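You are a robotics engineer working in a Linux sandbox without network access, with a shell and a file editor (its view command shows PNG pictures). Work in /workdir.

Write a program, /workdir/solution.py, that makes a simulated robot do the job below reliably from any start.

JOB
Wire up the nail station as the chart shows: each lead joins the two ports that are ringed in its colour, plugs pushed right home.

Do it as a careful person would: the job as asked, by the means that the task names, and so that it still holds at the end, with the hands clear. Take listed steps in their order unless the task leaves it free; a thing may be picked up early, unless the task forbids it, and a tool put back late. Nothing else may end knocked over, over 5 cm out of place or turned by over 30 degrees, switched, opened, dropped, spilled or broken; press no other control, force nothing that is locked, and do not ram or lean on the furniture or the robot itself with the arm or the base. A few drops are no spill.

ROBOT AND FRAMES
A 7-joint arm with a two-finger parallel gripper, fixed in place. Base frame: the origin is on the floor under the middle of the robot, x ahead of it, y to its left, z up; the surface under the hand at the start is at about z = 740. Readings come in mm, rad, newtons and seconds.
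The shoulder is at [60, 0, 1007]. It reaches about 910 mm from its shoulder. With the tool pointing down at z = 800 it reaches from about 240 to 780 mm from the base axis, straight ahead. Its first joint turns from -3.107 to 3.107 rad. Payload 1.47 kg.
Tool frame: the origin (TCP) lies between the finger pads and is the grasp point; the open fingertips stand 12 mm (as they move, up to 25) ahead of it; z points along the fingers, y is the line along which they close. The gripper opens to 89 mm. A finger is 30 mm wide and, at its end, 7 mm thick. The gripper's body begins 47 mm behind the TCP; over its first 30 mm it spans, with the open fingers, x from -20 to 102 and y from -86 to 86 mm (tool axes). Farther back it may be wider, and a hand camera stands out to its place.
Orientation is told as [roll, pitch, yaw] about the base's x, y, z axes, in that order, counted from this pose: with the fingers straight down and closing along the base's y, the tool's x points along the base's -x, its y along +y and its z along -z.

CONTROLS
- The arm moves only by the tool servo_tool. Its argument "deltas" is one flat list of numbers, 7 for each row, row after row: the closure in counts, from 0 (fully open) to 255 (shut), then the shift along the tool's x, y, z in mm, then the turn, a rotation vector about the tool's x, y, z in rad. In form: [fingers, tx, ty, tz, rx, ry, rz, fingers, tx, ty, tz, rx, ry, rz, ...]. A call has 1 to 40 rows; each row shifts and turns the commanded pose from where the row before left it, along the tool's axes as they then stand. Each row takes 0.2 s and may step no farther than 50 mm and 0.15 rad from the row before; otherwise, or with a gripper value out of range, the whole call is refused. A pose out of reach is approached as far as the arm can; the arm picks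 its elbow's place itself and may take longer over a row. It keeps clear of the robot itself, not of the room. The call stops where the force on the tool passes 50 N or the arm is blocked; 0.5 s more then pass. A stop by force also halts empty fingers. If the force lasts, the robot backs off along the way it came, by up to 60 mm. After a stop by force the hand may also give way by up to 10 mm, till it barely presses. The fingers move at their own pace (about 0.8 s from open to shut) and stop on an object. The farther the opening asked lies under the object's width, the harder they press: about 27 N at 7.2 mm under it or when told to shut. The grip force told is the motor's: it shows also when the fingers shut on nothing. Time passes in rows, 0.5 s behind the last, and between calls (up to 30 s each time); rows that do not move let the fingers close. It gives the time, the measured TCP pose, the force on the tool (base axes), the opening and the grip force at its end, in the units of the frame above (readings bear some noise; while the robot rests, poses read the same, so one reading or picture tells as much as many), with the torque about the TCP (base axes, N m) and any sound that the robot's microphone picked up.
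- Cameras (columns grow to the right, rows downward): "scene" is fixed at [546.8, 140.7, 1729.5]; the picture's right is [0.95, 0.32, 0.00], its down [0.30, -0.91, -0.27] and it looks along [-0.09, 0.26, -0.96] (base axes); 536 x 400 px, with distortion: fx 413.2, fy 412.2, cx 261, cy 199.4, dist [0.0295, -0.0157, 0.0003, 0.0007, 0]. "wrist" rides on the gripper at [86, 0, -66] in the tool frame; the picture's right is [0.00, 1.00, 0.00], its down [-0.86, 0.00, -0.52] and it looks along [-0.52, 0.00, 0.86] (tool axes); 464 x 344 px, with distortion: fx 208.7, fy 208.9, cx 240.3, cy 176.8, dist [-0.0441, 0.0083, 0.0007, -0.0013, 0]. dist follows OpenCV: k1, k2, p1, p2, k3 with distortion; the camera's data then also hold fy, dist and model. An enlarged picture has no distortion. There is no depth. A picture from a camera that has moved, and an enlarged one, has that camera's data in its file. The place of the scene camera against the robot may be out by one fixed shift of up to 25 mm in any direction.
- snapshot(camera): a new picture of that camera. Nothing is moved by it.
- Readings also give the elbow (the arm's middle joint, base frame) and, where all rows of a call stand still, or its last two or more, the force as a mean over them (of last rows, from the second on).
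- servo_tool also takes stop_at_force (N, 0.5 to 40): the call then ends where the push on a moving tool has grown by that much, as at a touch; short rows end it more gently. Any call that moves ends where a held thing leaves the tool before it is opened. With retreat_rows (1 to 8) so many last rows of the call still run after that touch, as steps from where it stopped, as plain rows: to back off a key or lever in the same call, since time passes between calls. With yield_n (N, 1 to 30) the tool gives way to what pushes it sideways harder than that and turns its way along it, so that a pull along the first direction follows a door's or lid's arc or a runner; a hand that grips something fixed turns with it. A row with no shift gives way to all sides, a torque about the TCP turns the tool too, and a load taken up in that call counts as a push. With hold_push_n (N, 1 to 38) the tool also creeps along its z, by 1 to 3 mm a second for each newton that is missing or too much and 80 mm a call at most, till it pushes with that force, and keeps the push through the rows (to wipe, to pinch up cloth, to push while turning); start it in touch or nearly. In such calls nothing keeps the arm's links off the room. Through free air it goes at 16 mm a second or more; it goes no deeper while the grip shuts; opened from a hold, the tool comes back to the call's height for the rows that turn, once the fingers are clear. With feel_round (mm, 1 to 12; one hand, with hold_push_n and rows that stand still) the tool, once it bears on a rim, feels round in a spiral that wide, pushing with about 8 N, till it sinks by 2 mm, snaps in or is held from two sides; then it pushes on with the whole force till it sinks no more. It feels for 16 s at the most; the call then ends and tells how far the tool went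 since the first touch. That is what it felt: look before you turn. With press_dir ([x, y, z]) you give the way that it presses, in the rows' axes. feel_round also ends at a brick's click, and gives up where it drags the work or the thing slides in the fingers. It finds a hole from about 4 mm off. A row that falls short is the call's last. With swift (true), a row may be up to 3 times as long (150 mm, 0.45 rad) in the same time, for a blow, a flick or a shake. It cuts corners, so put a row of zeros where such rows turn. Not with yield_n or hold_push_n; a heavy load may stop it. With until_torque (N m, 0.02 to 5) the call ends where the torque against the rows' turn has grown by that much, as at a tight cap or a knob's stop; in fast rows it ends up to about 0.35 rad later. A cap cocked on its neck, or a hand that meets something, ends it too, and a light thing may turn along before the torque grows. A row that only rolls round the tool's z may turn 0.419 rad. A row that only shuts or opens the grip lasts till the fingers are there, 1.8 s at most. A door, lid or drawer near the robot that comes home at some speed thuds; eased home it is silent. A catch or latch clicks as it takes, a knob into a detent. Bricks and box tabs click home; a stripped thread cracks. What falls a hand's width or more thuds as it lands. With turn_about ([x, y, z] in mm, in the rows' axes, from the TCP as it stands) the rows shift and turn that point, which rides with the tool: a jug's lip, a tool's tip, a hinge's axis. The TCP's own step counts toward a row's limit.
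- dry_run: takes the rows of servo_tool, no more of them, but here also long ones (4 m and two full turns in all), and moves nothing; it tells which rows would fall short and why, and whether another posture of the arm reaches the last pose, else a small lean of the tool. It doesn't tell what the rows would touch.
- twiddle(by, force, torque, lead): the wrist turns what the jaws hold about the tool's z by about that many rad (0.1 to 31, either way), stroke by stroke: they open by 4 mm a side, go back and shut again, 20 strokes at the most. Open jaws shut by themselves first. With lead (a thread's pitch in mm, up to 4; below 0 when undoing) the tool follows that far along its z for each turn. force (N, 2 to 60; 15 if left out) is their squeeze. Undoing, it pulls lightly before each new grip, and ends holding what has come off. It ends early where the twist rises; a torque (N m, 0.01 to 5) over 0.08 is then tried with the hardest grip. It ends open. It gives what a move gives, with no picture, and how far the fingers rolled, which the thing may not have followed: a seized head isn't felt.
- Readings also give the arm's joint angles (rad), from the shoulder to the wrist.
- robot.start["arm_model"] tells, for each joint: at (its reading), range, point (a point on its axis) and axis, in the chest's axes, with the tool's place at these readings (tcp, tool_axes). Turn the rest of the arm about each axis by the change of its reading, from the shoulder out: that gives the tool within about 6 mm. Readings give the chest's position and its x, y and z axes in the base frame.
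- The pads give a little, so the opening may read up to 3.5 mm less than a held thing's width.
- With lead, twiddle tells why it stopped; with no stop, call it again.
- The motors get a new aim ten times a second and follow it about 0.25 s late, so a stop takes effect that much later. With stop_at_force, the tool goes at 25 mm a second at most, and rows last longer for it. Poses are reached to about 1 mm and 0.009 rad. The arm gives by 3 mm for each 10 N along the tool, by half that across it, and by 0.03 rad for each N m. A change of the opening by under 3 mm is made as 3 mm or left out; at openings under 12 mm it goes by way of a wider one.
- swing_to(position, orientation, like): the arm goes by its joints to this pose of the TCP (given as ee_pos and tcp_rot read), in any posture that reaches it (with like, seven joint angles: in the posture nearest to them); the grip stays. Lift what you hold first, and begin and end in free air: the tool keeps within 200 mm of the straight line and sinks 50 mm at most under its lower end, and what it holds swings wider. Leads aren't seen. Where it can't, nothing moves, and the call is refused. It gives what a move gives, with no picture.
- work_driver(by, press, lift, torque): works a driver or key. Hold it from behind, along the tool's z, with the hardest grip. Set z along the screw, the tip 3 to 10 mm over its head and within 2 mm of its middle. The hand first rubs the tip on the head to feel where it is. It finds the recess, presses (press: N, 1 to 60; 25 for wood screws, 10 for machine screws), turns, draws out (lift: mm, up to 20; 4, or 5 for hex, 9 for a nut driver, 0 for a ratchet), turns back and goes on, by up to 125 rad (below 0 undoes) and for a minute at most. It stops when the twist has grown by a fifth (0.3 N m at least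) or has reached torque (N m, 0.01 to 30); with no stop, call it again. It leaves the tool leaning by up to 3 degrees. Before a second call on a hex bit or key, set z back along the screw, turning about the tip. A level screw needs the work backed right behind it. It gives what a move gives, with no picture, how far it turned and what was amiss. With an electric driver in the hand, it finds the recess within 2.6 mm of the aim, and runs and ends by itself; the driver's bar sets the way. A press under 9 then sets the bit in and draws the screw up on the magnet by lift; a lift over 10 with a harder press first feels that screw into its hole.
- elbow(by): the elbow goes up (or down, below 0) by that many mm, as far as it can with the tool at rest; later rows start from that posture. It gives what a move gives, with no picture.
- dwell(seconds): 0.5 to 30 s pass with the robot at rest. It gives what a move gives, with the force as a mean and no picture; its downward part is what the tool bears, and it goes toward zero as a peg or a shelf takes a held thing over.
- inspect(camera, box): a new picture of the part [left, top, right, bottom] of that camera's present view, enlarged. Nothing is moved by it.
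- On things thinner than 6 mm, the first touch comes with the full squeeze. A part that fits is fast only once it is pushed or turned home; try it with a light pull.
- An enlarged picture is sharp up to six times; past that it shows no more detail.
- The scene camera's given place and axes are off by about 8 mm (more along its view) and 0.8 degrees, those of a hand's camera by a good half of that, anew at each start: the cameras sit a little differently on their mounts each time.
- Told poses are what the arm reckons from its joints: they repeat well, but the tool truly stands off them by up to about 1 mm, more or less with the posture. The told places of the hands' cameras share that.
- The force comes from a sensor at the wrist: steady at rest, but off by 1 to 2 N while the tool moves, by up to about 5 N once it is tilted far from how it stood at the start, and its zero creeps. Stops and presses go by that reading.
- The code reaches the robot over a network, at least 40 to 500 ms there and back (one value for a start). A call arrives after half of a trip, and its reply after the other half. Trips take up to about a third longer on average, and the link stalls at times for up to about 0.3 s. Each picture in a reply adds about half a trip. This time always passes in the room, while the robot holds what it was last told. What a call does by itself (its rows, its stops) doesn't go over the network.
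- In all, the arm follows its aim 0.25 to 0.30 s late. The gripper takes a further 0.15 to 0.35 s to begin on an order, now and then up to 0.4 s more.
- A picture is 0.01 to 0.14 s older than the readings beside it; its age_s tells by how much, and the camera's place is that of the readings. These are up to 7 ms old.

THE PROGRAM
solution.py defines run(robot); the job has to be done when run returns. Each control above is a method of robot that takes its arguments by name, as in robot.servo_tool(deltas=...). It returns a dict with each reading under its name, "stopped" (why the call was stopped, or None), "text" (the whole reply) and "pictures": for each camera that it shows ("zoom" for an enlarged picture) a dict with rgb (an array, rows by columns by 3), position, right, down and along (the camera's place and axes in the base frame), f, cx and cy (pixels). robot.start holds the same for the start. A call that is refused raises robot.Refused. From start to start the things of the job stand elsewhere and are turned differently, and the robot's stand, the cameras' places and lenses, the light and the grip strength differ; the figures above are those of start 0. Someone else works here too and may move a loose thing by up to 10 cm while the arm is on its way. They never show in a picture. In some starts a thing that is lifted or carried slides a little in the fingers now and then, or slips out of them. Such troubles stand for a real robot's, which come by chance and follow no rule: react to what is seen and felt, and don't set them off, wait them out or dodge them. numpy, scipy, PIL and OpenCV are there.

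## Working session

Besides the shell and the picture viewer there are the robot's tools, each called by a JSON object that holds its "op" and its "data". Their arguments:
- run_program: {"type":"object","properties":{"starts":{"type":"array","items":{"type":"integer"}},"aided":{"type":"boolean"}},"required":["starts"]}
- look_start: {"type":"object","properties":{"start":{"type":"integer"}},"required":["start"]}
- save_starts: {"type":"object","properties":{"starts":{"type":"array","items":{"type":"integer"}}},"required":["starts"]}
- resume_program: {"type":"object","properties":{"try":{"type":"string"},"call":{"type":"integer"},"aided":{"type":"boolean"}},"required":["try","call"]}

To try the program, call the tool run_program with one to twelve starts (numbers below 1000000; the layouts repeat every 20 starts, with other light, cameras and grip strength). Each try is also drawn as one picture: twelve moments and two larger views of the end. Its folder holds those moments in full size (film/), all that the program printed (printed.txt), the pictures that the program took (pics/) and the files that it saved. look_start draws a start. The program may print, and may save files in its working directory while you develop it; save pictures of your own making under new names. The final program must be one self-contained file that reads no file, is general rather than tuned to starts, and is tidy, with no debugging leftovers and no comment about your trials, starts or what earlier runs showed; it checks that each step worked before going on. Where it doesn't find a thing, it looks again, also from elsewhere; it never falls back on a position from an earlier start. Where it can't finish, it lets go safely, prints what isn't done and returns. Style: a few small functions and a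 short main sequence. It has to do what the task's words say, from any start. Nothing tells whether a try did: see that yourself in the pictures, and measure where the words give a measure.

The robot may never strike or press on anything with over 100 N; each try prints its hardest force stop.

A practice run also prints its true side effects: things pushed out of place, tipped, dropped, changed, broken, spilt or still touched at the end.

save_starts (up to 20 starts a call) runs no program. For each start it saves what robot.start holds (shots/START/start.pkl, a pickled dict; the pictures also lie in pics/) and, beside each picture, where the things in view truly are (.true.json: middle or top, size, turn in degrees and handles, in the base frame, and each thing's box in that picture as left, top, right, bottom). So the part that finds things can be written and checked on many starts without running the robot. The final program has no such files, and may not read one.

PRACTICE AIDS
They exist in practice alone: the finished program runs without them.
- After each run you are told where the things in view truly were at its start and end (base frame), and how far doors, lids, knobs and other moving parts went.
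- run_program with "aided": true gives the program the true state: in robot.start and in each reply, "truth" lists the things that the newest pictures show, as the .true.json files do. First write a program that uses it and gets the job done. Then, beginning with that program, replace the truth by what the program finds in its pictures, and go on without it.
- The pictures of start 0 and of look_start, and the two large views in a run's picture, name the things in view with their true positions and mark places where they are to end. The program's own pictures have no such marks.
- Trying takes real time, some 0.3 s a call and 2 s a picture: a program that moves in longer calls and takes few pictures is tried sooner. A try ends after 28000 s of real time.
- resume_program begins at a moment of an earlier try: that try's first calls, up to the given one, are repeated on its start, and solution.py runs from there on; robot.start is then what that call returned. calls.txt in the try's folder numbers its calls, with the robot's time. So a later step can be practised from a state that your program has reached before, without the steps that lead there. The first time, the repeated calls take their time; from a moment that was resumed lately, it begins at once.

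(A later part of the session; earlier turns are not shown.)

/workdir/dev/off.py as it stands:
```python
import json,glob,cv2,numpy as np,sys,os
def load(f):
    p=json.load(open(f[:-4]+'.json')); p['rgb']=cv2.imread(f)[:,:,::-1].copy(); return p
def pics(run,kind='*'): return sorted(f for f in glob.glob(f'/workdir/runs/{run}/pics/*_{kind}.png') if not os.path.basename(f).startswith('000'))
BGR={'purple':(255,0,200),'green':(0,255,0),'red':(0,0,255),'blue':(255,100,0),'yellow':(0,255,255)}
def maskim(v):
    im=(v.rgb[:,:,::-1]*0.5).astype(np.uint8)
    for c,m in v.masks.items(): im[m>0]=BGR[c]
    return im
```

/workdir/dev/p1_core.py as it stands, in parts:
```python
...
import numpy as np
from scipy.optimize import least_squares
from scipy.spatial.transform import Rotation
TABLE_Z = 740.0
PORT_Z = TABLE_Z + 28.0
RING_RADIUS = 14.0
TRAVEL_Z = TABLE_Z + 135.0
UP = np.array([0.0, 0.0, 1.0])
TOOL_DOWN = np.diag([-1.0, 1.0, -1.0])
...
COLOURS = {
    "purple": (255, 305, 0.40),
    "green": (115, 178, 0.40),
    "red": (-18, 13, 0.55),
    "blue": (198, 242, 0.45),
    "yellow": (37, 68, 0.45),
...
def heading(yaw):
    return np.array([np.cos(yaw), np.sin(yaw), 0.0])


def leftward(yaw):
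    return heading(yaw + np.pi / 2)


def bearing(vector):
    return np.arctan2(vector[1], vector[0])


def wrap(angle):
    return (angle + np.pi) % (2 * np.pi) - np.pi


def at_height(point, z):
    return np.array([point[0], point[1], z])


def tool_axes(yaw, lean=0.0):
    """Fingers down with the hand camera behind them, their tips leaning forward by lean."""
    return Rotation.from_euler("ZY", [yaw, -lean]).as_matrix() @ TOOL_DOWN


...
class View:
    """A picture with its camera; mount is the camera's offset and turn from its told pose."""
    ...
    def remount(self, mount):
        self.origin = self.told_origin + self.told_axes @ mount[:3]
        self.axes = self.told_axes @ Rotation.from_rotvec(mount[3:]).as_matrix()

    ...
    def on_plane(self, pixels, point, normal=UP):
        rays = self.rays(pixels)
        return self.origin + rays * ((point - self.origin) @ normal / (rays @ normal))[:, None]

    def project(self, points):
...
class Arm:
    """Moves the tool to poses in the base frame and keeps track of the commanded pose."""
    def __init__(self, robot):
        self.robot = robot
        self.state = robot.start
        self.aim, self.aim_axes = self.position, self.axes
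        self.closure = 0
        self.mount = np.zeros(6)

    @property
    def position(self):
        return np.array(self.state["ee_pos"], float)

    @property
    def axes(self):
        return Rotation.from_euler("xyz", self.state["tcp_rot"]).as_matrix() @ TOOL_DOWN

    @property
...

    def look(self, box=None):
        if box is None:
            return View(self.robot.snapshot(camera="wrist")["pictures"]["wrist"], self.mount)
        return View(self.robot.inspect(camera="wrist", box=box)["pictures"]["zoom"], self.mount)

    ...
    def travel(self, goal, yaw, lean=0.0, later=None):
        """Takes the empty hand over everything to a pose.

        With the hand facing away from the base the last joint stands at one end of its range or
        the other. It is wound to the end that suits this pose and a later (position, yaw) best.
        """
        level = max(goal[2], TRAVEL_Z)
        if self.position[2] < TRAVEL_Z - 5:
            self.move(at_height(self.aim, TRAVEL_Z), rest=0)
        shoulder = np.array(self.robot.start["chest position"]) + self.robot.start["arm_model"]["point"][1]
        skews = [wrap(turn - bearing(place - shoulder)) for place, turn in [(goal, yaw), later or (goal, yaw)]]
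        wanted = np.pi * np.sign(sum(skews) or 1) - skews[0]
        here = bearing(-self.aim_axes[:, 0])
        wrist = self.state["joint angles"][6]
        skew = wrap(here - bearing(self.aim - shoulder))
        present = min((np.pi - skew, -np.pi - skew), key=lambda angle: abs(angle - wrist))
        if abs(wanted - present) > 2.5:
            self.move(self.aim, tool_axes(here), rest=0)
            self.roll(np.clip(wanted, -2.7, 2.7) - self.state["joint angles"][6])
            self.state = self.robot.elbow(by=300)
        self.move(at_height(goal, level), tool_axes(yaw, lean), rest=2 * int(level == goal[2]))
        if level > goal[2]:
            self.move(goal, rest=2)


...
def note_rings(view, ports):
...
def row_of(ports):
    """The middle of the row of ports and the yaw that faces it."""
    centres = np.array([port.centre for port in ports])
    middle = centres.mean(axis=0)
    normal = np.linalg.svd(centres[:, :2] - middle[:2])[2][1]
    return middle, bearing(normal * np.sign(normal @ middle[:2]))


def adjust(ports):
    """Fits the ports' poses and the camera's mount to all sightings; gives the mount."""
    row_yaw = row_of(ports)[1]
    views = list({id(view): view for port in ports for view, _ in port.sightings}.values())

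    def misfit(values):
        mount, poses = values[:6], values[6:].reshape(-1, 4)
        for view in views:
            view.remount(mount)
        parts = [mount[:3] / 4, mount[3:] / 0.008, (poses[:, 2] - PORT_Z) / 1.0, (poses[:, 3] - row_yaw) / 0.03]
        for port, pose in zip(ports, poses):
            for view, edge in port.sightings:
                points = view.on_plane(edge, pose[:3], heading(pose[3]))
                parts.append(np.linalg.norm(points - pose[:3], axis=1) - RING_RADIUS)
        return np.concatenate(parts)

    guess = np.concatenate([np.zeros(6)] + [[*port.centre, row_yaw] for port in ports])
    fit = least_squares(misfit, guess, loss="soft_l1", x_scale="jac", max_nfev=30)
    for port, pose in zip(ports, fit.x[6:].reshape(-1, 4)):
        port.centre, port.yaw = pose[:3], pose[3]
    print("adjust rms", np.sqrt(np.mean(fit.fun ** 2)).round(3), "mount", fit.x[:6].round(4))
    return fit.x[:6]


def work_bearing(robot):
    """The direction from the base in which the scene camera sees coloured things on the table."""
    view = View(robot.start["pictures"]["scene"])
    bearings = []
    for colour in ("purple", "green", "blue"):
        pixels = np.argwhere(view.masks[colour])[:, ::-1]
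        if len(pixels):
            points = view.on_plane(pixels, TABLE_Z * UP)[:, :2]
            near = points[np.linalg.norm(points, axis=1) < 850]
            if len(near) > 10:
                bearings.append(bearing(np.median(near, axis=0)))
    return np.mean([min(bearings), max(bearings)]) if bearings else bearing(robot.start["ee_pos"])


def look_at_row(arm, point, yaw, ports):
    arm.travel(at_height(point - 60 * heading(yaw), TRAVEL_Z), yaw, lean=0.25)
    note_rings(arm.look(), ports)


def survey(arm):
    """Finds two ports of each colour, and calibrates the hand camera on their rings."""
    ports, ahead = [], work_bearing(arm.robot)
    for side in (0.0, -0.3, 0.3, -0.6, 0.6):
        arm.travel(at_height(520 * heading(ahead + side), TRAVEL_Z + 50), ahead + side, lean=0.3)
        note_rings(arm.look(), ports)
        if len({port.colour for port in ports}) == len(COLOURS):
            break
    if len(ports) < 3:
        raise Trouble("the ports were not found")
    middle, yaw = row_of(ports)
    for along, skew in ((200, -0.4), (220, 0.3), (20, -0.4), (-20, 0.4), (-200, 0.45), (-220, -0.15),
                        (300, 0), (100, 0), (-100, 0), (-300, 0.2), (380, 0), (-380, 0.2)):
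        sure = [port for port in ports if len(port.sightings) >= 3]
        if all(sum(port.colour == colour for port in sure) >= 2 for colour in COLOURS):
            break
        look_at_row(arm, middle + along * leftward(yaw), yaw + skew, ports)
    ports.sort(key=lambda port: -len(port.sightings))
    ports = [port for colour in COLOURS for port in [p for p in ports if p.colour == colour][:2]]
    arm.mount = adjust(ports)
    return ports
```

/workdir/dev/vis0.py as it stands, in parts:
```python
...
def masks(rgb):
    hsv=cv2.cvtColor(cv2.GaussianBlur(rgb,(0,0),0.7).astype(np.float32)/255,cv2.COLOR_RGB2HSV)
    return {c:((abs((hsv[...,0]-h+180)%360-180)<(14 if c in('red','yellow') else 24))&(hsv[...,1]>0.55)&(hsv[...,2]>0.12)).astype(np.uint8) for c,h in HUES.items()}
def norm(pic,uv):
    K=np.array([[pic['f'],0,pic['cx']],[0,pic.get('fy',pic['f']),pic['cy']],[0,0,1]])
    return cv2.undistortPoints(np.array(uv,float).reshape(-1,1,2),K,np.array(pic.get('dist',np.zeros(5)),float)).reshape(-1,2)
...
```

View /workdir/v/a.png

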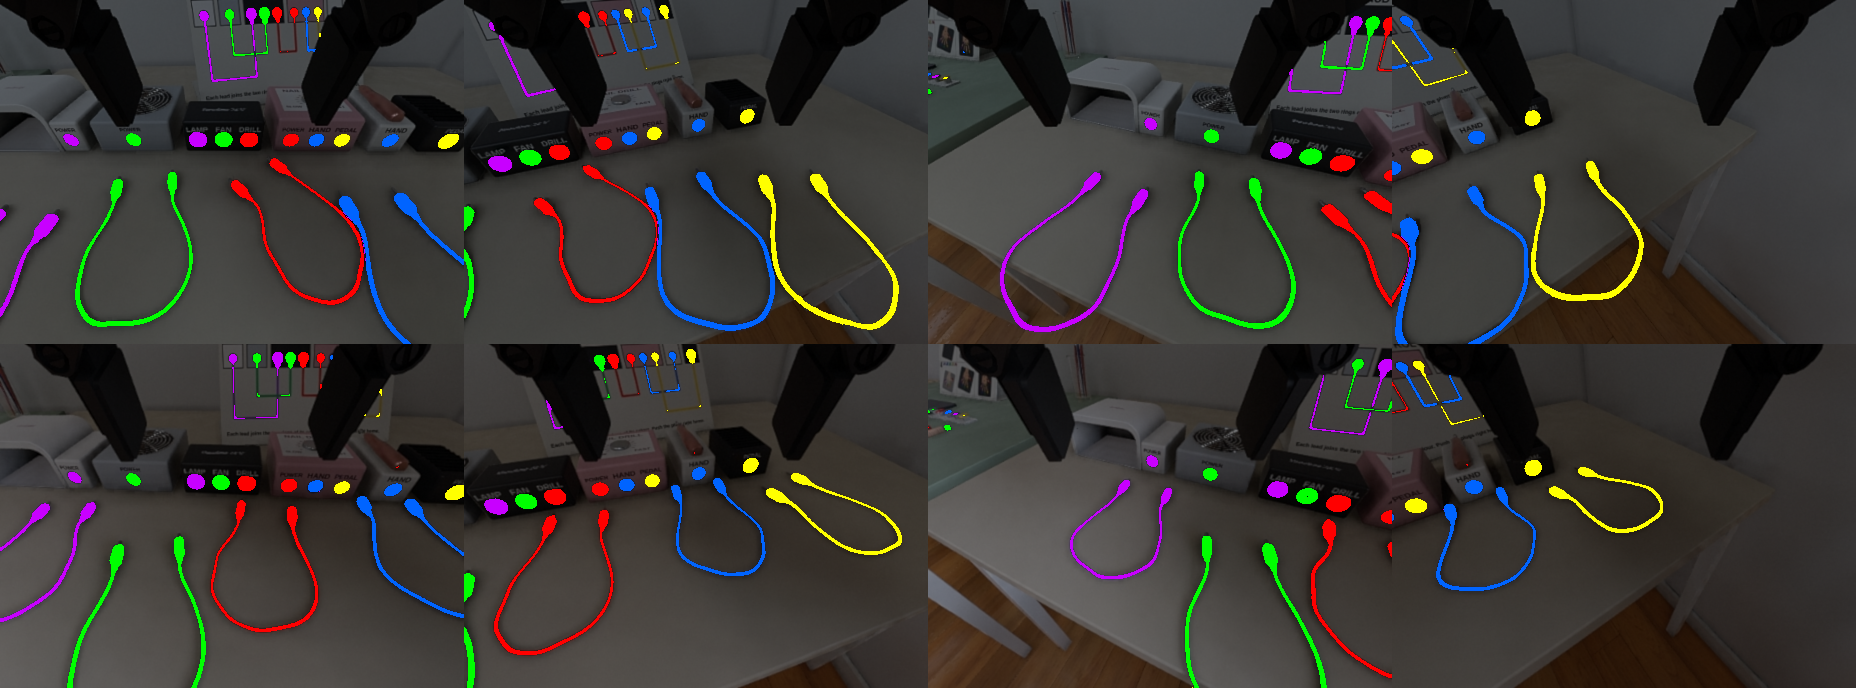

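```bash
cd /workdir; cat dev/p1_core.py > solution.py; cat >> solution.py <<'EOF'

def run(robot):
    import time
    t0=time.time()
    arm=Arm(robot)
    ports=survey(arm)
    m,y=row_of(ports)
    print('row',m.round(1),np.degrees(y).round(1),'t',arm.state['t'],round(time.time()-t0))
    ports.sort(key=lambda p:-(p.centre@leftward(y)))
    print('n',[len(p.sightings) for p in ports])
    print('u',np.round([-(p.centre-m)@leftward(y) for p in ports],1))
    print('v',np.round([(p.centre-m)@heading(y) for p in ports],1))
    print('z',np.round([p.centre[2]-768 for p in ports],1))
    print('yaw',np.round([np.degrees(p.yaw-y) for p in ports],1))
    p=ports[-1]
    goal=at_height(p.centre-10*heading(p.yaw),790)
    rv=Rotation.from_matrix(arm.aim_axes.T@tool_axes(p.yaw)).as_rotvec()
    r=robot.dry_run(deltas=[0,*map(float,arm.aim_axes.T@(goal-arm.aim)),*map(float,rv)])
    print('r %.0f'%np.linalg.norm(p.centre[:2]-[60,0]),r['text'])
EOF
```

```text
(no output)
```

{"op": "run_program", "data": {"starts": [0,3,4,19]}}

```text
start 0: the program ran to its end; ended at 36 s after 22 calls; force stops 0; side effects: none; picture: runs/007_start0/film.png
truly, at the start (base frame, mm): purple lead middle [122.0, 513.0, 742.0]; purple plug middle [176.0, 611.0, 746.0], turned -49.0 degrees; purple plug middle [227.0, 552.0, 746.0], turned -49.0 degrees; green lead middle [290.0, 440.0, 743.0]; green plug middle [316.0, 549.0, 746.0], turned -34.0 degrees; green plug middle [381.0, 505.0, 746.0], turned -34.0 degrees; red lead middle [448.0, 322.0, 743.0]; red plug middle [440.0, 428.0, 746.0], turned -8.0 degrees; red plug middle [517.0, 418.0, 746.0], turned -8.0 degrees; blue lead middle [476.0, 203.0, 743.0]; blue plug middle [518.0, 309.0, 746.0], turned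 -41.0 degrees; blue plug middle [577.0, 258.0, 746.0], turned -41.0 degrees; yellow lead middle [532.0, 91.0, 742.0]; yellow plug middle [609.0, 176.0, 746.0], turned -62.0 degrees; yellow plug middle [645.0, 107.0, 746.0], turned -62.0 degrees
truly, at the end (base frame, mm): purple lead middle [122.0, 513.0, 742.0]; purple plug middle [176.0, 611.0, 746.0], turned -49.0 degrees; purple plug middle [227.0, 552.0, 746.0], turned -49.0 degrees; green lead middle [290.0, 440.0, 743.0]; green plug middle [316.0, 549.0, 746.0], turned -34.0 degrees; green plug middle [381.0, 505.0, 746.0], turned -34.0 degrees; red lead middle [448.0, 322.0, 743.0]; red plug middle [440.0, 428.0, 746.0], turned -8.0 degrees; red plug middle [517.0, 418.0, 746.0], turned -8.0 degrees; blue lead middle [476.0, 203.0, 743.0]; blue plug middle [518.0, 309.0, 746.0], turned -41.0 degrees; blue plug middle [577.0, 258.0, 746.0], turned -41.0 degrees; yellow lead middle [532.0, 91.0, 742.0]; yellow plug middle [609.0, 176.0, 746.0], turned -62.0 degrees; yellow plug middle [645.0, 107.0, 746.0], turned -62.0 degrees; wiring chart middle [778.0, 617.0, 873.0], turned -30.0 degrees
adjust rms 1.031 mount [-1.4847e+00  4.5913e+00 -2.6350e+00  1.5500e-02  3.6000e-03  5.9000e-03]
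row [534.9 457.7 767.6] 45.0 t 34.4 23
n [3, 3, 5, 5, 5, 3, 4, 4, 4, 3]
u [-332.2 -220.4 -111.9  -69.5  -27.5   40.9   82.9  125.5  206.3  306. ]
v [ 0.5  0.6 -0.9 -0.9 -0.9  0.8  0.1  0.6  0.1 -0. ]
z [-2.6 -2.4  0.8  1.1  1.1 -1.6 -0.4 -0.5 -0.5  1.2]
yaw [-3.  -1.9  0.7  1.   1.1  3.2  3.   4.8  3.5  1.2]
r 732 every row is in reach

start 3: the program ran to its end; ended at 27 s after 18 calls; force stops 0; side effects: none; picture: runs/007_start3/film.png
truly, at the start (base frame, mm): purple lead middle [162.0, 406.0, 743.0]; purple plug middle [188.0, 516.0, 746.0], turned -33.0 degrees; purple plug middle [253.0, 473.0, 746.0], turned -33.0 degrees; green lead middle [263.0, 380.0, 743.0]; green plug middle [333.0, 479.0, 746.0], turned -75.0 degrees; green plug middle [354.0, 404.0, 746.0], turned -74.0 degrees; red lead middle [381.0, 293.0, 743.0]; red plug middle [459.0, 374.0, 746.0], turned -64.0 degrees; red plug middle [493.0, 304.0, 746.0], turned -64.0 degrees; blue lead middle [505.0, 156.0, 743.0]; blue plug middle [560.0, 256.0, 746.0], turned -49.0 degrees; blue plug middle [612.0, 198.0, 746.0], turned -49.0 degrees; yellow lead middle [644.0, 15.0, 743.0]; yellow plug middle [696.0, 116.0, 746.0], turned -47.0 degrees; yellow plug middle [749.0, 59.0, 746.0], turned -47.0 degrees
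truly, at the end (base frame, mm): purple lead middle [162.0, 406.0, 743.0]; purple plug middle [188.0, 516.0, 746.0], turned -33.0 degrees; purple plug middle [253.0, 473.0, 746.0], turned -33.0 degrees; green lead middle [263.0, 380.0, 743.0]; green plug middle [333.0, 479.0, 746.0], turned -75.0 degrees; green plug middle [354.0, 404.0, 746.0], turned -74.0 degrees; red lead middle [381.0, 293.0, 743.0]; red plug middle [459.0, 374.0, 746.0], turned -64.0 degrees; red plug middle [493.0, 304.0, 746.0], turned -64.0 degrees; blue lead middle [505.0, 156.0, 743.0]; blue plug middle [560.0, 256.0, 746.0], turned -49.0 degrees; blue plug middle [612.0, 198.0, 746.0], turned -49.0 degrees; yellow lead middle [644.0, 15.0, 743.0]; yellow plug middle [696.0, 116.0, 746.0], turned -47.0 degrees; yellow plug middle [749.0, 59.0, 746.0], turned -47.0 degrees; wiring chart middle [724.0, 641.0, 873.0], turned -35.0 degrees
adjust rms 0.965 mount [ 1.9264  1.2762  4.5899  0.0071  0.0046 -0.0126]
row [534.4 386.7 767.8] 45.0 t 25.4 17
n [3, 5, 5, 6, 4, 5, 5, 5, 3, 3]
u [-330.1 -220.2 -111.6  -69.6  -28.    40.5   82.7  124.8  205.7  305.8]
v [-0.2 -0.1  0.1  0.   0.4 -0.1  0.2  0.1 -0.2 -0.2]
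z [-0.6 -0.5  0.2  0.5  0.1 -0.6 -0.9 -0.2 -0.5  0.8]
yaw [-3.1 -3.3  1.  -0.1 -4.2 -1.1  2.5  3.8  3.2  1.1]
r 711 every row is in reach

start 4: the program ran to its end; ended at 34 s after 22 calls; force stops 0; side effects: none; picture: runs/007_start4/film.png
truly, at the start (base frame, mm): purple lead middle [271.0, 506.0, 743.0]; purple plug middle [303.0, 613.0, 746.0], turned -37.0 degrees; purple plug middle [366.0, 566.0, 746.0], turned -37.0 degrees; green lead middle [330.0, 336.0, 743.0]; green plug middle [367.0, 442.0, 746.0], turned -40.0 degrees; green plug middle [427.0, 392.0, 746.0], turned -40.0 degrees; red lead middle [500.0, 258.0, 743.0]; red plug middle [497.0, 370.0, 746.0], turned -19.0 degrees; red plug middle [571.0, 345.0, 746.0], turned -19.0 degrees; blue lead middle [602.0, 181.0, 743.0]; blue plug middle [637.0, 289.0, 746.0], turned -38.0 degrees; blue plug middle [698.0, 242.0, 747.0], turned -38.0 degrees; yellow lead middle [655.0, 145.0, 744.0]; yellow plug middle [745.0, 215.0, 746.0], turned -73.0 degrees; yellow plug middle [769.0, 141.0, 746.0], turned -72.0 degrees
truly, at the end (base frame, mm): purple lead middle [271.0, 506.0, 743.0]; purple plug middle [303.0, 613.0, 746.0], turned -37.0 degrees; purple plug middle [366.0, 566.0, 746.0], turned -37.0 degrees; green lead middle [330.0, 336.0, 743.0]; green plug middle [367.0, 442.0, 746.0], turned -40.0 degrees; green plug middle [427.0, 392.0, 746.0], turned -40.0 degrees; red lead middle [500.0, 258.0, 743.0]; red plug middle [497.0, 370.0, 746.0], turned -19.0 degrees; red plug middle [571.0, 345.0, 746.0], turned -19.0 degrees; blue lead middle [602.0, 181.0, 743.0]; blue plug middle [637.0, 289.0, 746.0], turned -38.0 degrees; blue plug middle [698.0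, 242.0, 747.0], turned -38.0 degrees; yellow lead middle [655.0, 145.0, 744.0]; yellow plug middle [745.0, 215.0, 746.0], turned -73.0 degrees; yellow plug middle [769.0, 141.0, 746.0], turned -72.0 degrees; wiring chart middle [807.0, 582.0, 873.0], turned -46.0 degrees
adjust rms 1.001 mount [ 1.3360e+00  1.9132e+00  1.3685e+00 -1.0000e-04  2.3000e-03 -2.0000e-03]
row [570.9 423.1 767.8] 45.0 t 32.1 21
n [3, 3, 5, 5, 5, 4, 4, 4, 4, 3]
u [-331.  -220.2 -111.8  -69.7  -27.6   40.4   82.6  124.9  206.1  306.2]
v [ 0.6  0.2 -0.7 -0.5 -0.5  0.3  0.2  0.4 -0.1  0.2]
z [-1.3 -0.9  1.2  1.   0.7 -0.8 -0.8 -0.5 -0.4  0.2]
yaw [-3.4 -2.5 -0.   1.7  2.4  2.5  3.   3.8  2.9  0.8]
r 756 would fall short: row 1 (row 1: the arm is stretched; short by 24.0 mm and 0.087 rad; no clear posture reaches the last pose from here; it does with the tool turned by [0.384, -0.367, 0.0] rad about the base axes)

start 19: the program ran to its end; ended at 67 s after 39 calls; force stops 0; side effects: none; picture: runs/007_start19/film.png
truly, at the start (base frame, mm): purple lead middle [262.0, 456.0, 745.0]; purple plug middle [268.0, 568.0, 746.0], turned -25.0 degrees; purple plug middle [340.0, 535.0, 747.0], turned -23.0 degrees; green lead middle [320.0, 393.0, 743.0]; green plug middle [407.0, 464.0, 746.0], turned -71.0 degrees; green plug middle [433.0, 390.0, 746.0], turned -71.0 degrees; red lead middle [446.0, 228.0, 743.0]; red plug middle [487.0, 332.0, 746.0], turned -42.0 degrees; red plug middle [545.0, 280.0, 746.0], turned -42.0 degrees; blue lead middle [550.0, 230.0, 744.0]; blue plug middle [624.0, 333.0, 746.0], turned -81.0 degrees; blue plug middle [636.0, 256.0, 746.0], turned -81.0 degrees; yellow lead middle [649.0, -22.0, 742.0]; yellow plug middle [683.0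, 88.0, 746.0], turned -37.0 degrees; yellow plug middle [745.0, 41.0, 746.0], turned -37.0 degrees
truly, at the end (base frame, mm): purple lead middle [262.0, 456.0, 745.0]; purple plug middle [268.0, 568.0, 746.0], turned -25.0 degrees; purple plug middle [340.0, 535.0, 747.0], turned -23.0 degrees; green lead middle [320.0, 393.0, 743.0]; green plug middle [407.0, 464.0, 746.0], turned -71.0 degrees; green plug middle [433.0, 390.0, 746.0], turned -71.0 degrees; red lead middle [446.0, 228.0, 743.0]; red plug middle [487.0, 332.0, 746.0], turned -42.0 degrees; red plug middle [545.0, 280.0, 746.0], turned -42.0 degrees; blue lead middle [550.0, 230.0, 744.0]; blue plug middle [624.0, 333.0, 746.0], turned -81.0 degrees; blue plug middle [636.0, 256.0, 746.0], turned -81.0 degrees; yellow lead middle [649.0, -22.0, 742.0]; yellow plug middle [683.0, 88.0, 746.0], turned -37.0 degrees; yellow plug middle [745.0, 41.0, 746.0], turned -37.0 degrees; wiring chart middle [762.0, 661.0, 873.0], turned -36.0 degrees
adjust rms 0.947 mount [ 2.3100e-01  3.0370e-01  4.8775e+00 -6.0000e-04  6.8000e-03 -5.9000e-03]
row [605.8 386.6 767.8] 45.1 t 65.5 40
n [5, 7, 8, 7, 6, 7, 7, 6, 4, 3]
u [-329.9 -220.  -111.8  -69.6  -27.6   40.1   82.4  124.6  205.6  306.3]
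v [ 0.1  0.  -0.1 -0.1  0.  -0.1 -0.1  0.2 -0.1  0.2]
z [-0.2 -0.4  0.8  0.9  0.4 -0.9 -0.7 -0.6 -0.9 -0.3]
yaw [-3.3 -3.2  1.2  2.   2.6  0.8  3.   3.6  3.7  2.4]
r 782 would fall short: row 1 (row 1: the arm is stretched; short by 57.0 mm and 0.052 rad; no clear posture reaches the last pose from here; it does with the tool turned by [0.017, -0.524, 0.0] rad about the base axes)
```

```bash
cd /workdir/dev; cat > t_adj.py <<'EOF'
from off import *
from p1_core import *
np.set_printoptions(suppress=True,linewidth=200)
def adjust2(ports,zs=1.0):
    row_yaw = row_of(ports)[1]
    views = list({id(view): view for port in ports for view, _ in port.sightings}.values())
    def misfit(values):
        mount, yaw, poses = values[:6], values[6], values[7:].reshape(-1, 4)
        for view in views: view.remount(mount)
        parts = [mount[:3] / 4, mount[3:] / 0.008, (poses[:, 2] - PORT_Z) / zs]
        for port, pose in zip(ports, poses):
            for view, edge in port.sightings:
                points = view.on_plane(edge, pose[:3], heading(yaw))
                parts.append(np.linalg.norm(points - pose[:3], axis=1) - pose[3])
        return np.concatenate(parts)
    guess = np.concatenate([np.zeros(6),[row_yaw]] + [[*port.centre, 14] for port in ports])
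    fit = least_squares(misfit, guess, x_scale="jac", max_nfev=30)
    P=fit.x[7:].reshape(-1,4); y=np.pi/4
    o=np.argsort(-P[:,:3]@leftward(y)); P=P[o]; d=P[:,:3]-P[:,:3].mean(0)
    print('rms',np.sqrt(np.mean(fit.fun**2)).round(3),fit.x[:6].round(4),np.degrees(fit.x[6]).round(2))
    print(' u',(-d@leftward(y)).round(1),'\n v',(d@heading(y)).round(1),'\n z',(P[:,2]-768).round(1),'\n r',P[:,3].round(2))
for run in ('007_start0','007_start3','007_start4','007_start19'):
    ports=[]
    for f in pics(run): note_rings(View(load(f)),ports)
    adjust2([p for p in ports if len(p.sightings)>1],100)
EOF
python3 t_adj.py
```

```text
rms 0.555 [-1.6533  4.6515 -1.3773  0.0131  0.0038  0.0064] 45.1
 u [-330.5 -219.7 -111.5  -69.4  -27.4   40.5   82.7  124.7  205.6  305.1] 
 v [ 0.3 -0.1 -0.2 -0.3 -0.3  0.3  0.   0.2  0.2 -0. ] 
 z [-1.3 -0.8  0.7  1.1  1.  -0.5  0.2  0.3 -0.1  1.4] 
 r [13.13 12.95 13.44 13.38 13.52 13.04 12.71 12.54 12.86 13.35]
rms 0.369 [ 1.8141  0.7141  5.6292  0.0039  0.0051 -0.0124] 44.76
 u [-329.4 -219.9 -111.8  -69.6  -27.7   40.6   82.5  124.4  205.5  305.4] 
 v [-0.7 -0.2 -0.   0.1  0.3 -0.1  0.1  0.1  0.3  0.2] 
 z [-0.3 -0.6  0.1  0.3 -0.  -0.6 -0.8 -0.3 -0.8  0.3] 
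 r [13.16 12.98 13.1  13.12 12.99 13.13 12.92 12.72 13.06 13.15]
rms 0.432 [ 0.9592 -0.5326  5.1523 -0.0022  0.0035 -0.0015] 45.14
 u [-329.  -219.3 -111.6  -69.7  -27.8   40.3   82.2  124.2  205.3  305.4] 
 v [-0.3 -0.9 -0.3 -0.1  0.1  0.3  0.   0.2  0.2  0.7] 
 z [-3.3 -2.8 -2.3 -2.5 -2.8 -3.6 -3.6 -3.5 -3.8 -3.4] 
 r [13.06 12.87 13.25 13.18 13.13 13.08 12.82 12.75 12.94 13.38]
rms 0.367 [ 0.5541 -3.6037  9.0329 -0.0031  0.0051 -0.0054] 44.94
 u [-329.3 -219.4 -111.7  -69.6  -27.7   40.3   82.2  124.3  205.3  305.5] 
 v [ 0.   0.1  0.  -0.1 -0.1  0.1 -0.1  0.  -0.1  0.1] 
 z [-5.1 -5.3 -4.2 -4.  -4.3 -5.6 -5.2 -5.1 -5.3 -4.9] 
 r [13.09 12.99 13.23 13.18 13.08 13.11 12.89 12.81 13.05 13.25]
```

```bash
cd /workdir/dev; python3 - <<'EOF'
s=open('p1_core.py').read()
s=s.replace("RING_RADIUS = 14.0","RING_RADIUS = 13.0")
a=s.index("def adjust(ports):"); b=s.index("def work_bearing")
s=s[:a]+'''def adjust(ports):
    """Fits the ports' places, their common yaw and the camera's mount to all sightings."""
    views = {view for port in ports for view, _ in port.sightings}

    def misfit(values):
        mount, yaw, places = values[:6], values[6], values[7:].reshape(-1, 2)
        for view in views:
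            view.remount(mount)
        parts = [mount[:3] / 4, mount[3:] / 0.008, 3 * (places - places.mean(axis=0)) @ heading(yaw)[:2]]
        for port, place in zip(ports, places):
            centre = at_height(place, PORT_Z)
            for view, edge in port.sightings:
                points = view.on_plane(edge, centre, heading(yaw))
                parts.append(np.linalg.norm(points - centre, axis=1) - RING_RADIUS)
        return np.concatenate(parts)

    guess = np.concatenate([np.zeros(6), [row_of(ports)[1]]] + [port.centre[:2] for port in ports])
    fit = least_squares(misfit, guess, loss="soft_l1", x_scale="jac", max_nfev=30).x
    for port, place in zip(ports, fit[7:].reshape(-1, 2)):
        port.centre, port.yaw = at_height(place, PORT_Z), fit[6]
    return fit[:6]


'''+s[b:]
s=s.replace("from scipy.optimize import least_squares","from scipy.optimize import least_squares, minimize")
open('p1_core.py','w').write(s)
EOF
cat > t_model.py <<'EOF'
from off import *
from p1_core import *
np.set_printoptions(suppress=True,linewidth=200)
ports=[]
for f in pics('007_start0'): note_rings(View(load(f)),ports)
mount=adjust(ports); print(mount.round(4),[p.centre.round(1) for p in ports if p.colour=='red'],np.degrees(ports[0].yaw))
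# rectified close-ups with a mm grid
def rect(v,c,yaw,z,sc=12):
    a,b=np.meshgrid(np.arange(-40,35,1/sc),np.arange(-14,14,1/sc))
    P=at_height(c,z)+a[...,None]*heading(yaw)-b[...,None]*leftward(yaw)
    im=cv2.remap(v.rgb[:,:,::-1],v.project(P).reshape(*a.shape,2).astype(np.float32),None,cv2.INTER_CUBIC)
    im=np.clip(im*1.5,0,255).astype(np.uint8)
    for x in range(-40,35,5): cv2.line(im,((x+40)*sc,0),((x+40)*sc,20 if x else 400),(255,255,255),1); cv2.putText(im,str(x),((x+40)*sc,32),0,0.4,(0,0,0))
    for y in range(-10,11,5): cv2.line(im,(0,(y+14)*sc),(20 if y else 900,(y+14)*sc),(255,255,255),1)
    return im
v=View(load('../runs/002_start0/pics/009_zoom.png'),mount)
v2=View(load('../runs/002_start0/pics/008_wrist.png'),mount)
v3=View(load('../runs/004_start0/pics/010_wrist.png'),mount)
y=np.radians(82)
cv2.imwrite('../v/a.png',np.vstack([np.hstack([rect(v,[440,428],y,746.5),rect(v,[440,428],y,752.5)]),np.hstack([rect(v2,[440,428],y,746.5),rect(v2,[518,309],np.radians(49),746.5)])]))
print(v.origin)
EOF
python3 t_model.py
```

```text
[-1.8566  4.3514 -0.7542  0.012   0.0051  0.007 ] [array([515.7, 477.6, 768. ]), array([563.3, 429.4, 768. ])] 45.1283007637215
[430.10155243 346.54406406 868.99573296]
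```

View /workdir/v/a.png

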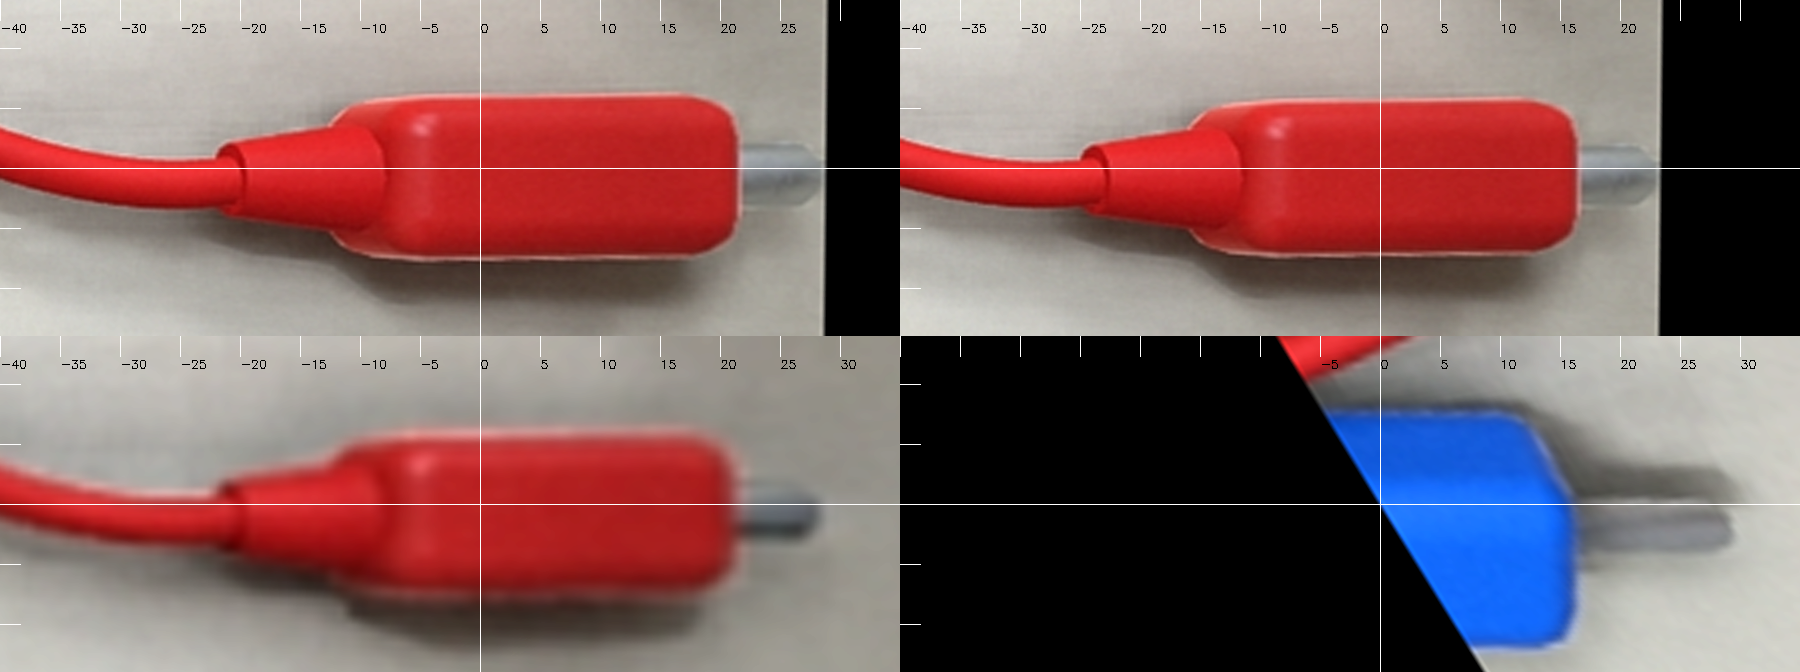

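```bash
cd /workdir/dev; cat > t_adj2.py <<'EOF'
import re
exec(open('t_adj.py').read().split("for run in")[0])
for runs in (['003_start0'],['003_start0','007_start0','002_start0']):
    ports=[]
    for run in runs:
        for f in pics(run,'wrist'): note_rings(View(load(f)),ports)
    adjust2([p for p in ports if len(p.sightings)>1],100)
    m=adjust([p for p in ports if len(p.sightings)>1]); print(m.round(4),[p.centre.round(1) for p in ports if p.colour=='red'])
EOF
python3 t_adj2.py
```

```text
rms 0.594 [-0.0373  0.3804  0.8443  0.0041 -0.0004 -0.0071] 45.46
 u [-224.  -115.2  -73.   -30.8   37.4   79.6  121.9  204.1] 
 v [-2.2 -0.5 -0.5 -0.1 -0.1  0.2  0.5  2.8] 
 z [-6.  -3.7 -2.7 -2.4 -1.9 -1.2 -0.6 -1.6] 
 r [13.02 13.45 13.38 13.4  12.88 12.8  12.63 12.99]
[0.5086 2.7083 0.6888 0.0047 0.0018 0.0005] [array([563.6, 431.5, 768. ]), array([515.7, 479.6, 768. ])]
rms 0.84 [-0.9315  1.895   2.2855  0.0096  0.0032  0.0056] 45.17
 u [-329.1 -219.5 -111.3  -69.3  -27.3   40.3   82.2  124.5  205.1  304.3] 
 v [-0.9 -0.2  0.5  0.2  0.2 -0.5  0.1  0.1  0.2  0.3] 
 z [-3.7 -4.4 -3.1 -2.6 -2.6 -2.6 -2.8 -2.6 -3.2 -1.8] 
 r [12.97 12.91 13.4  13.32 13.39 12.88 12.73 12.37 12.85 13.32]
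[-1.1426  3.6743  0.8591  0.0081  0.0045  0.0056] [array([563.6, 430.5, 768. ]), array([516.2, 478.7, 768. ])]
```

```bash
cd /workdir/dev; sed -i 's/PORT_Z = TABLE_Z + 28.0/PORT_Z = TABLE_Z + 26.0/' p1_core.py
python3 - <<'EOF'
s=open('p1_core.py').read()
s=s.replace('''def tool_axes(yaw, lean=0.0):
    """Fingers down with the hand camera behind them, their tips leaning forward by lean."""
    return Rotation.from_euler("ZY", [yaw, -lean]).as_matrix() @ TOOL_DOWN
''','''def frame(yaw, pitch=0.0, roll=0.0):
    """Axes whose x points along yaw, after a roll about that heading, and rises by pitch."""
    return Rotation.from_euler("ZXY", [yaw, roll, -pitch]).as_matrix()


def tool_axes(yaw, lean=0.0, roll=0.0):
    """Fingers down with the hand camera behind them; their tips lean forward and roll leftward."""
    return frame(yaw, lean, roll) @ TOOL_DOWN
''')
s=s.replace('''        self.mount = np.zeros(6)

    @property
    def position''','''        self.mount = np.zeros(6)
        model = robot.start["arm_model"]
        shoulder, elbow, wrist = np.array(model["point"])[[1, 3, 5]]
        self.shoulder = shoulder + robot.start["chest position"]
        self.span = np.linalg.norm(elbow - shoulder) + np.linalg.norm(wrist - elbow)
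        hand = np.array(model["tool_axes"]) @ (model["tcp"] - wrist)
        self.hand_length, self.hand_offset = hand[2], np.hypot(*hand[:2])

    @property
    def position''')
s=s.replace('''    def look(self, box=None):''','''    def reaches(self, goal, axes):
        """Whether the pose leaves the elbow a little bent."""
        arm = axes.T @ (goal - self.shoulder)
        return np.hypot(arm[2] - self.hand_length, np.hypot(*arm[:2]) - self.hand_offset) < self.span - 10

    def grip(self, opening):
        self.closure = round(255 * (1 - opening / FULL_OPENING))
        self.state = self.robot.servo_tool(deltas=[self.closure, 0, 0, 0, 0, 0, 0])

    def look(self, box=None):''')
s=s.replace('''        shoulder = np.array(self.robot.start["chest position"]) + self.robot.start["arm_model"]["point"][1]
''','')
s=s.replace("place - shoulder","place - self.shoulder").replace("self.aim - shoulder","self.aim - self.shoulder")
s=s.replace('''UP = np.array''','''PLUG_WIDTH = 13.0
PLUG_Z = TABLE_Z + PLUG_WIDTH / 2
BODY_LENGTH = 28.0
BOOT_LENGTH = 10.0
PIN_LENGTH = {"purple": 10.0, "green": 10.0, "red": 10.0, "blue": 14.0, "yellow": 14.0}
FULL_OPENING = 88.7
NARROW_OPENING = 22.0
FINGER_REACH = 26.7
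FINGER_WIDTH = 30.0
UP = np.array''',1)
s=s.replace('''def look_at_row(arm, point, yaw, ports):
    arm.travel(at_height(point - 60 * heading(yaw), TRAVEL_Z), yaw, lean=0.25)
    note_rings(arm.look(), ports)


''','')
a=s.index("    for along, skew in (("); b=s.index("    ports.sort(key=lambda port: -len")
s=s[:a]+'''    for along, skew, lean in ((200, -0.4, 0.35), (240, 0.3, 0.15), (20, -0.3, -0.05), (-20, 0.4, 0.35),
                              (-200, 0.45, 0.15), (-240, -0.1, 0.3), (-320, 0.2, 0.3), (-100, 0, 0.2),
                              (100, 0, 0.2), (320, 0, 0.3)):
        spot = middle + along * leftward(yaw) - (120 - 160 * lean) * heading(yaw + skew) * (1 if lean > 0 else 0.3)
        arm.travel(arm.within_reach(at_height(spot, TRAVEL_Z), yaw + skew, lean), yaw + skew, lean)
        note_rings(arm.look(), ports)
        sure = [port.colour for port in ports if len(port.sightings) >= 2]
        if along < -200 and all(sure.count(colour) >= 2 for colour in COLOURS):
            break
'''+s[b:]
s=s.replace('''    def grip(self, opening):''','''    def within_reach(self, goal, yaw, lean):
        while not self.reaches(goal, tool_axes(yaw, lean)):
            goal = goal - 5 * heading(bearing(goal - self.shoulder))
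        return goal

    def grip(self, opening):''')
open('p1_core.py','w').write(s)
EOF
cat > p2_plug.py <<'EOF'


# ---------------------------------------------------------------- the plugs

@dataclass
class Plug:
    """The nose is the middle of the body's front face, where the pin begins."""
    colour: str
    nose: np.ndarray
    yaw: float
    match: float = 0.0


def plug_shape():
    """Corner points of the plug's rounded body and of the boot behind it, x along the pin."""
    rounding = 2.5
    signs = np.array([(x, y, z) for x in (-1, 1) for y in (-1, 1) for z in (-1, 1)])
    bulges = (signs[1:] + 1) / np.linalg.norm(signs[1:] + 1, axis=1, keepdims=True)
    core = np.array([BODY_LENGTH, PLUG_WIDTH, PLUG_WIDTH]) / 2 - rounding
    body = (signs[:, None] * (core + rounding * bulges)).reshape(-1, 3) - [BODY_LENGTH / 2, 0, 0]
    around = np.linspace(0, 2 * np.pi, 12, endpoint=False)
    boot = [(-back, radius * np.cos(a), radius * np.sin(a)) for a in around
            for back, radius in ((BODY_LENGTH, 4.3), (BODY_LENGTH + BOOT_LENGTH, 3.0))]
    return body, np.array(boot)


PLUG_SHAPE = plug_shape()


def silhouette(view, nose, axes, corner=(0, 0), size=None, scale=1):
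    """The plug's outline, filled, in a window of the picture that is enlarged by scale."""
    canvas = np.zeros(size or view.rgb.shape[:2], np.uint8)
    for part in PLUG_SHAPE:
        pixels = (view.project(nose + part @ axes.T) - corner + 0.5) * scale - 0.5
        cv2.fillConvexPoly(canvas, cv2.convexHull(np.round(pixels * 16).astype(np.int32)), 1, shift=4)
    return canvas


def matcher(view, colour, centre):
    """A function that rates a plug's pose near centre: 1 if its colour fills it, -1 if none does."""
    per_mm = view.matrix[0, 0] / max((centre - view.origin) @ view.axes[:, 2], 40)
    half, scale = int(45 * per_mm), max(4 / per_mm, 1)
    corner = view.project(centre)[0].round() - half
    own = view.masks[colour].astype(np.float32)
    evidence = 2 * own - 1 + (sum(view.masks.values()) - own)
    size = (int(2 * half * scale),) * 2
    window = np.column_stack([np.eye(2) * scale, (0.5 - corner) * scale - 0.5])
    evidence = cv2.GaussianBlur(cv2.warpAffine(evidence, window, size), (0, 0), 0.7 * per_mm * scale)

    def rate(nose, axes):
        return float(cv2.mean(evidence, silhouette(view, nose, axes, corner, size, scale))[0])
    return rate


def climb(rate, guess, steps):
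    """The values near guess that rate best, and their rating."""
    simplex = np.vstack([np.zeros(len(steps)), np.eye(len(steps))])
    best = minimize(lambda x: -rate(guess + x * steps), simplex[0], method="Nelder-Mead",
                    options={"initial_simplex": simplex, "xatol": 0.05, "fatol": 1e-3, "maxfev": 250})
    return guess + best.x * steps, -best.fun


def fit_plug(view, colour, centre):
    """The pose of the plug that lies on the table with its body about centre."""
    rate = matcher(view, colour, centre)

    def rate_lying(pose):
        return rate(at_height(pose, PLUG_Z) + BODY_LENGTH / 2 * heading(pose[2]), frame(pose[2]))

    trials = [np.array([*(centre + shift * heading(yaw))[:2], yaw])
              for yaw in np.arange(0, 2 * np.pi, np.pi / 12) for shift in (-5, 0, 5)]
    guess = max(trials, key=rate_lying)
    pose, match = max((climb(rate_lying, guess + [0, 0, flip], np.array([2, 2, 0.15])) for flip in (0, np.pi)),
                      key=lambda result: result[1])
    return Plug(colour, at_height(pose, PLUG_Z) + BODY_LENGTH / 2 * heading(pose[2]), wrap(pose[2]), match)


def table_map(view, mask, points):
    """The mask's values where the view sees a grid of points; 0 outside the picture."""
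    pixels = view.project(points).reshape(*points.shape[:2], 2).astype(np.float32)
    return cv2.remap(mask, pixels, None, cv2.INTER_NEAREST)


def plugs_in(view, colour, ports):
    """The plugs of a colour that the view shows lying on the table in front of the ports."""
    middle, yaw = row_of(ports)
    ahead, left = np.meshgrid(np.arange(-400.0, 0), np.arange(-600.0, 600))
    grid = at_height(middle, PLUG_Z) + ahead[..., None] * heading(yaw) + left[..., None] * leftward(yaw)
    mask = view.masks[colour].copy()
    for port in ports:
        if port.filled and port.colour == colour:
            mask[cv2.dilate(silhouette(view, port.centre, frame(port.yaw)), np.ones((5, 5))) > 0] = 0
    thickness = cv2.GaussianBlur(cv2.distanceTransform(table_map(view, mask, grid), cv2.DIST_L2, 5), (0, 0), 2)
    found = []
    for _ in range(5):
        _, most, _, (column, row) = cv2.minMaxLoc(thickness)
        if most < 3.6:
            break
        cv2.circle(thickness, (column, row), 18, 0, -1)
        plug = fit_plug(view, colour, grid[row, column])
        if plug.match > 0.6 and all(np.linalg.norm(plug.nose - other.nose) > 12 for other in found):
            found.append(plug)
    return found
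EOF
cat > t_plug.py <<'EOF'
from off import *
import time
exec(open('p1_core.py').read()+open('p2_plug.py').read())
np.set_printoptions(suppress=True,linewidth=200)
for st in (0,3,4,19):
    run=f'007_start{st}'
    T=[t for t in json.load(open(f'../shots/{st}/pics/000_scene.true.json'))['things'] if 'plug' in t['name']]
    ports=[]
    for f in pics(run): note_rings(View(load(f)),ports)
    ports=[p for p in ports if len(p.sightings)>1]
    mount=adjust(ports); E=[]; t0=time.time(); n=0
    for f in pics(run)[:7]:
        v=View(load(f),mount)
        for c in COLOURS:
            n+=1
            for p in plugs_in(v,c,ports):
                def tn(t): return np.array(t['centre'])+heading(np.radians(t['yaw']+90))*(14 if t['size'][2]==48 else 12)
                t=min((t for t in T if c in t['name']),key=lambda t:np.linalg.norm(tn(t)-p.nose))
                y=np.radians(t['yaw']+90); d=p.nose-tn(t)
                e=[d@heading(y),d@leftward(y),np.degrees(wrap(p.yaw-y)),p.match]
                if np.hypot(*e[:2])>4 or abs(e[2])>6: print('  bad',f[-13:],c,np.round(e,2),v.project(p.nose).round())
                else: E.append(e)
    E=np.array(E); print(st,len(E),E.mean(0).round(2),E.std(0).round(2),E[:,3].min(),(time.time()-t0)/n)
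EOF
python3 t_plug.py
```

```text
0 28 [-0.05  0.51  0.82  0.77] [0.49 0.85 2.26 0.07] 0.6439884500379197 0.23202895323435466
3 32 [-0.65  0.73  0.23  0.78] [0.41 0.56 1.54 0.07] 0.6098045054241544 0.20884367397853307
4 35 [0.94 0.25 0.65 0.77] [0.55 0.84 2.5  0.1 ] 0.6096463390787856 0.20409313042958577
19 31 [-0.18 -0.23 -0.17  0.77] [0.61 0.92 1.92 0.06] 0.6123940964291662 0.156338255746024
```

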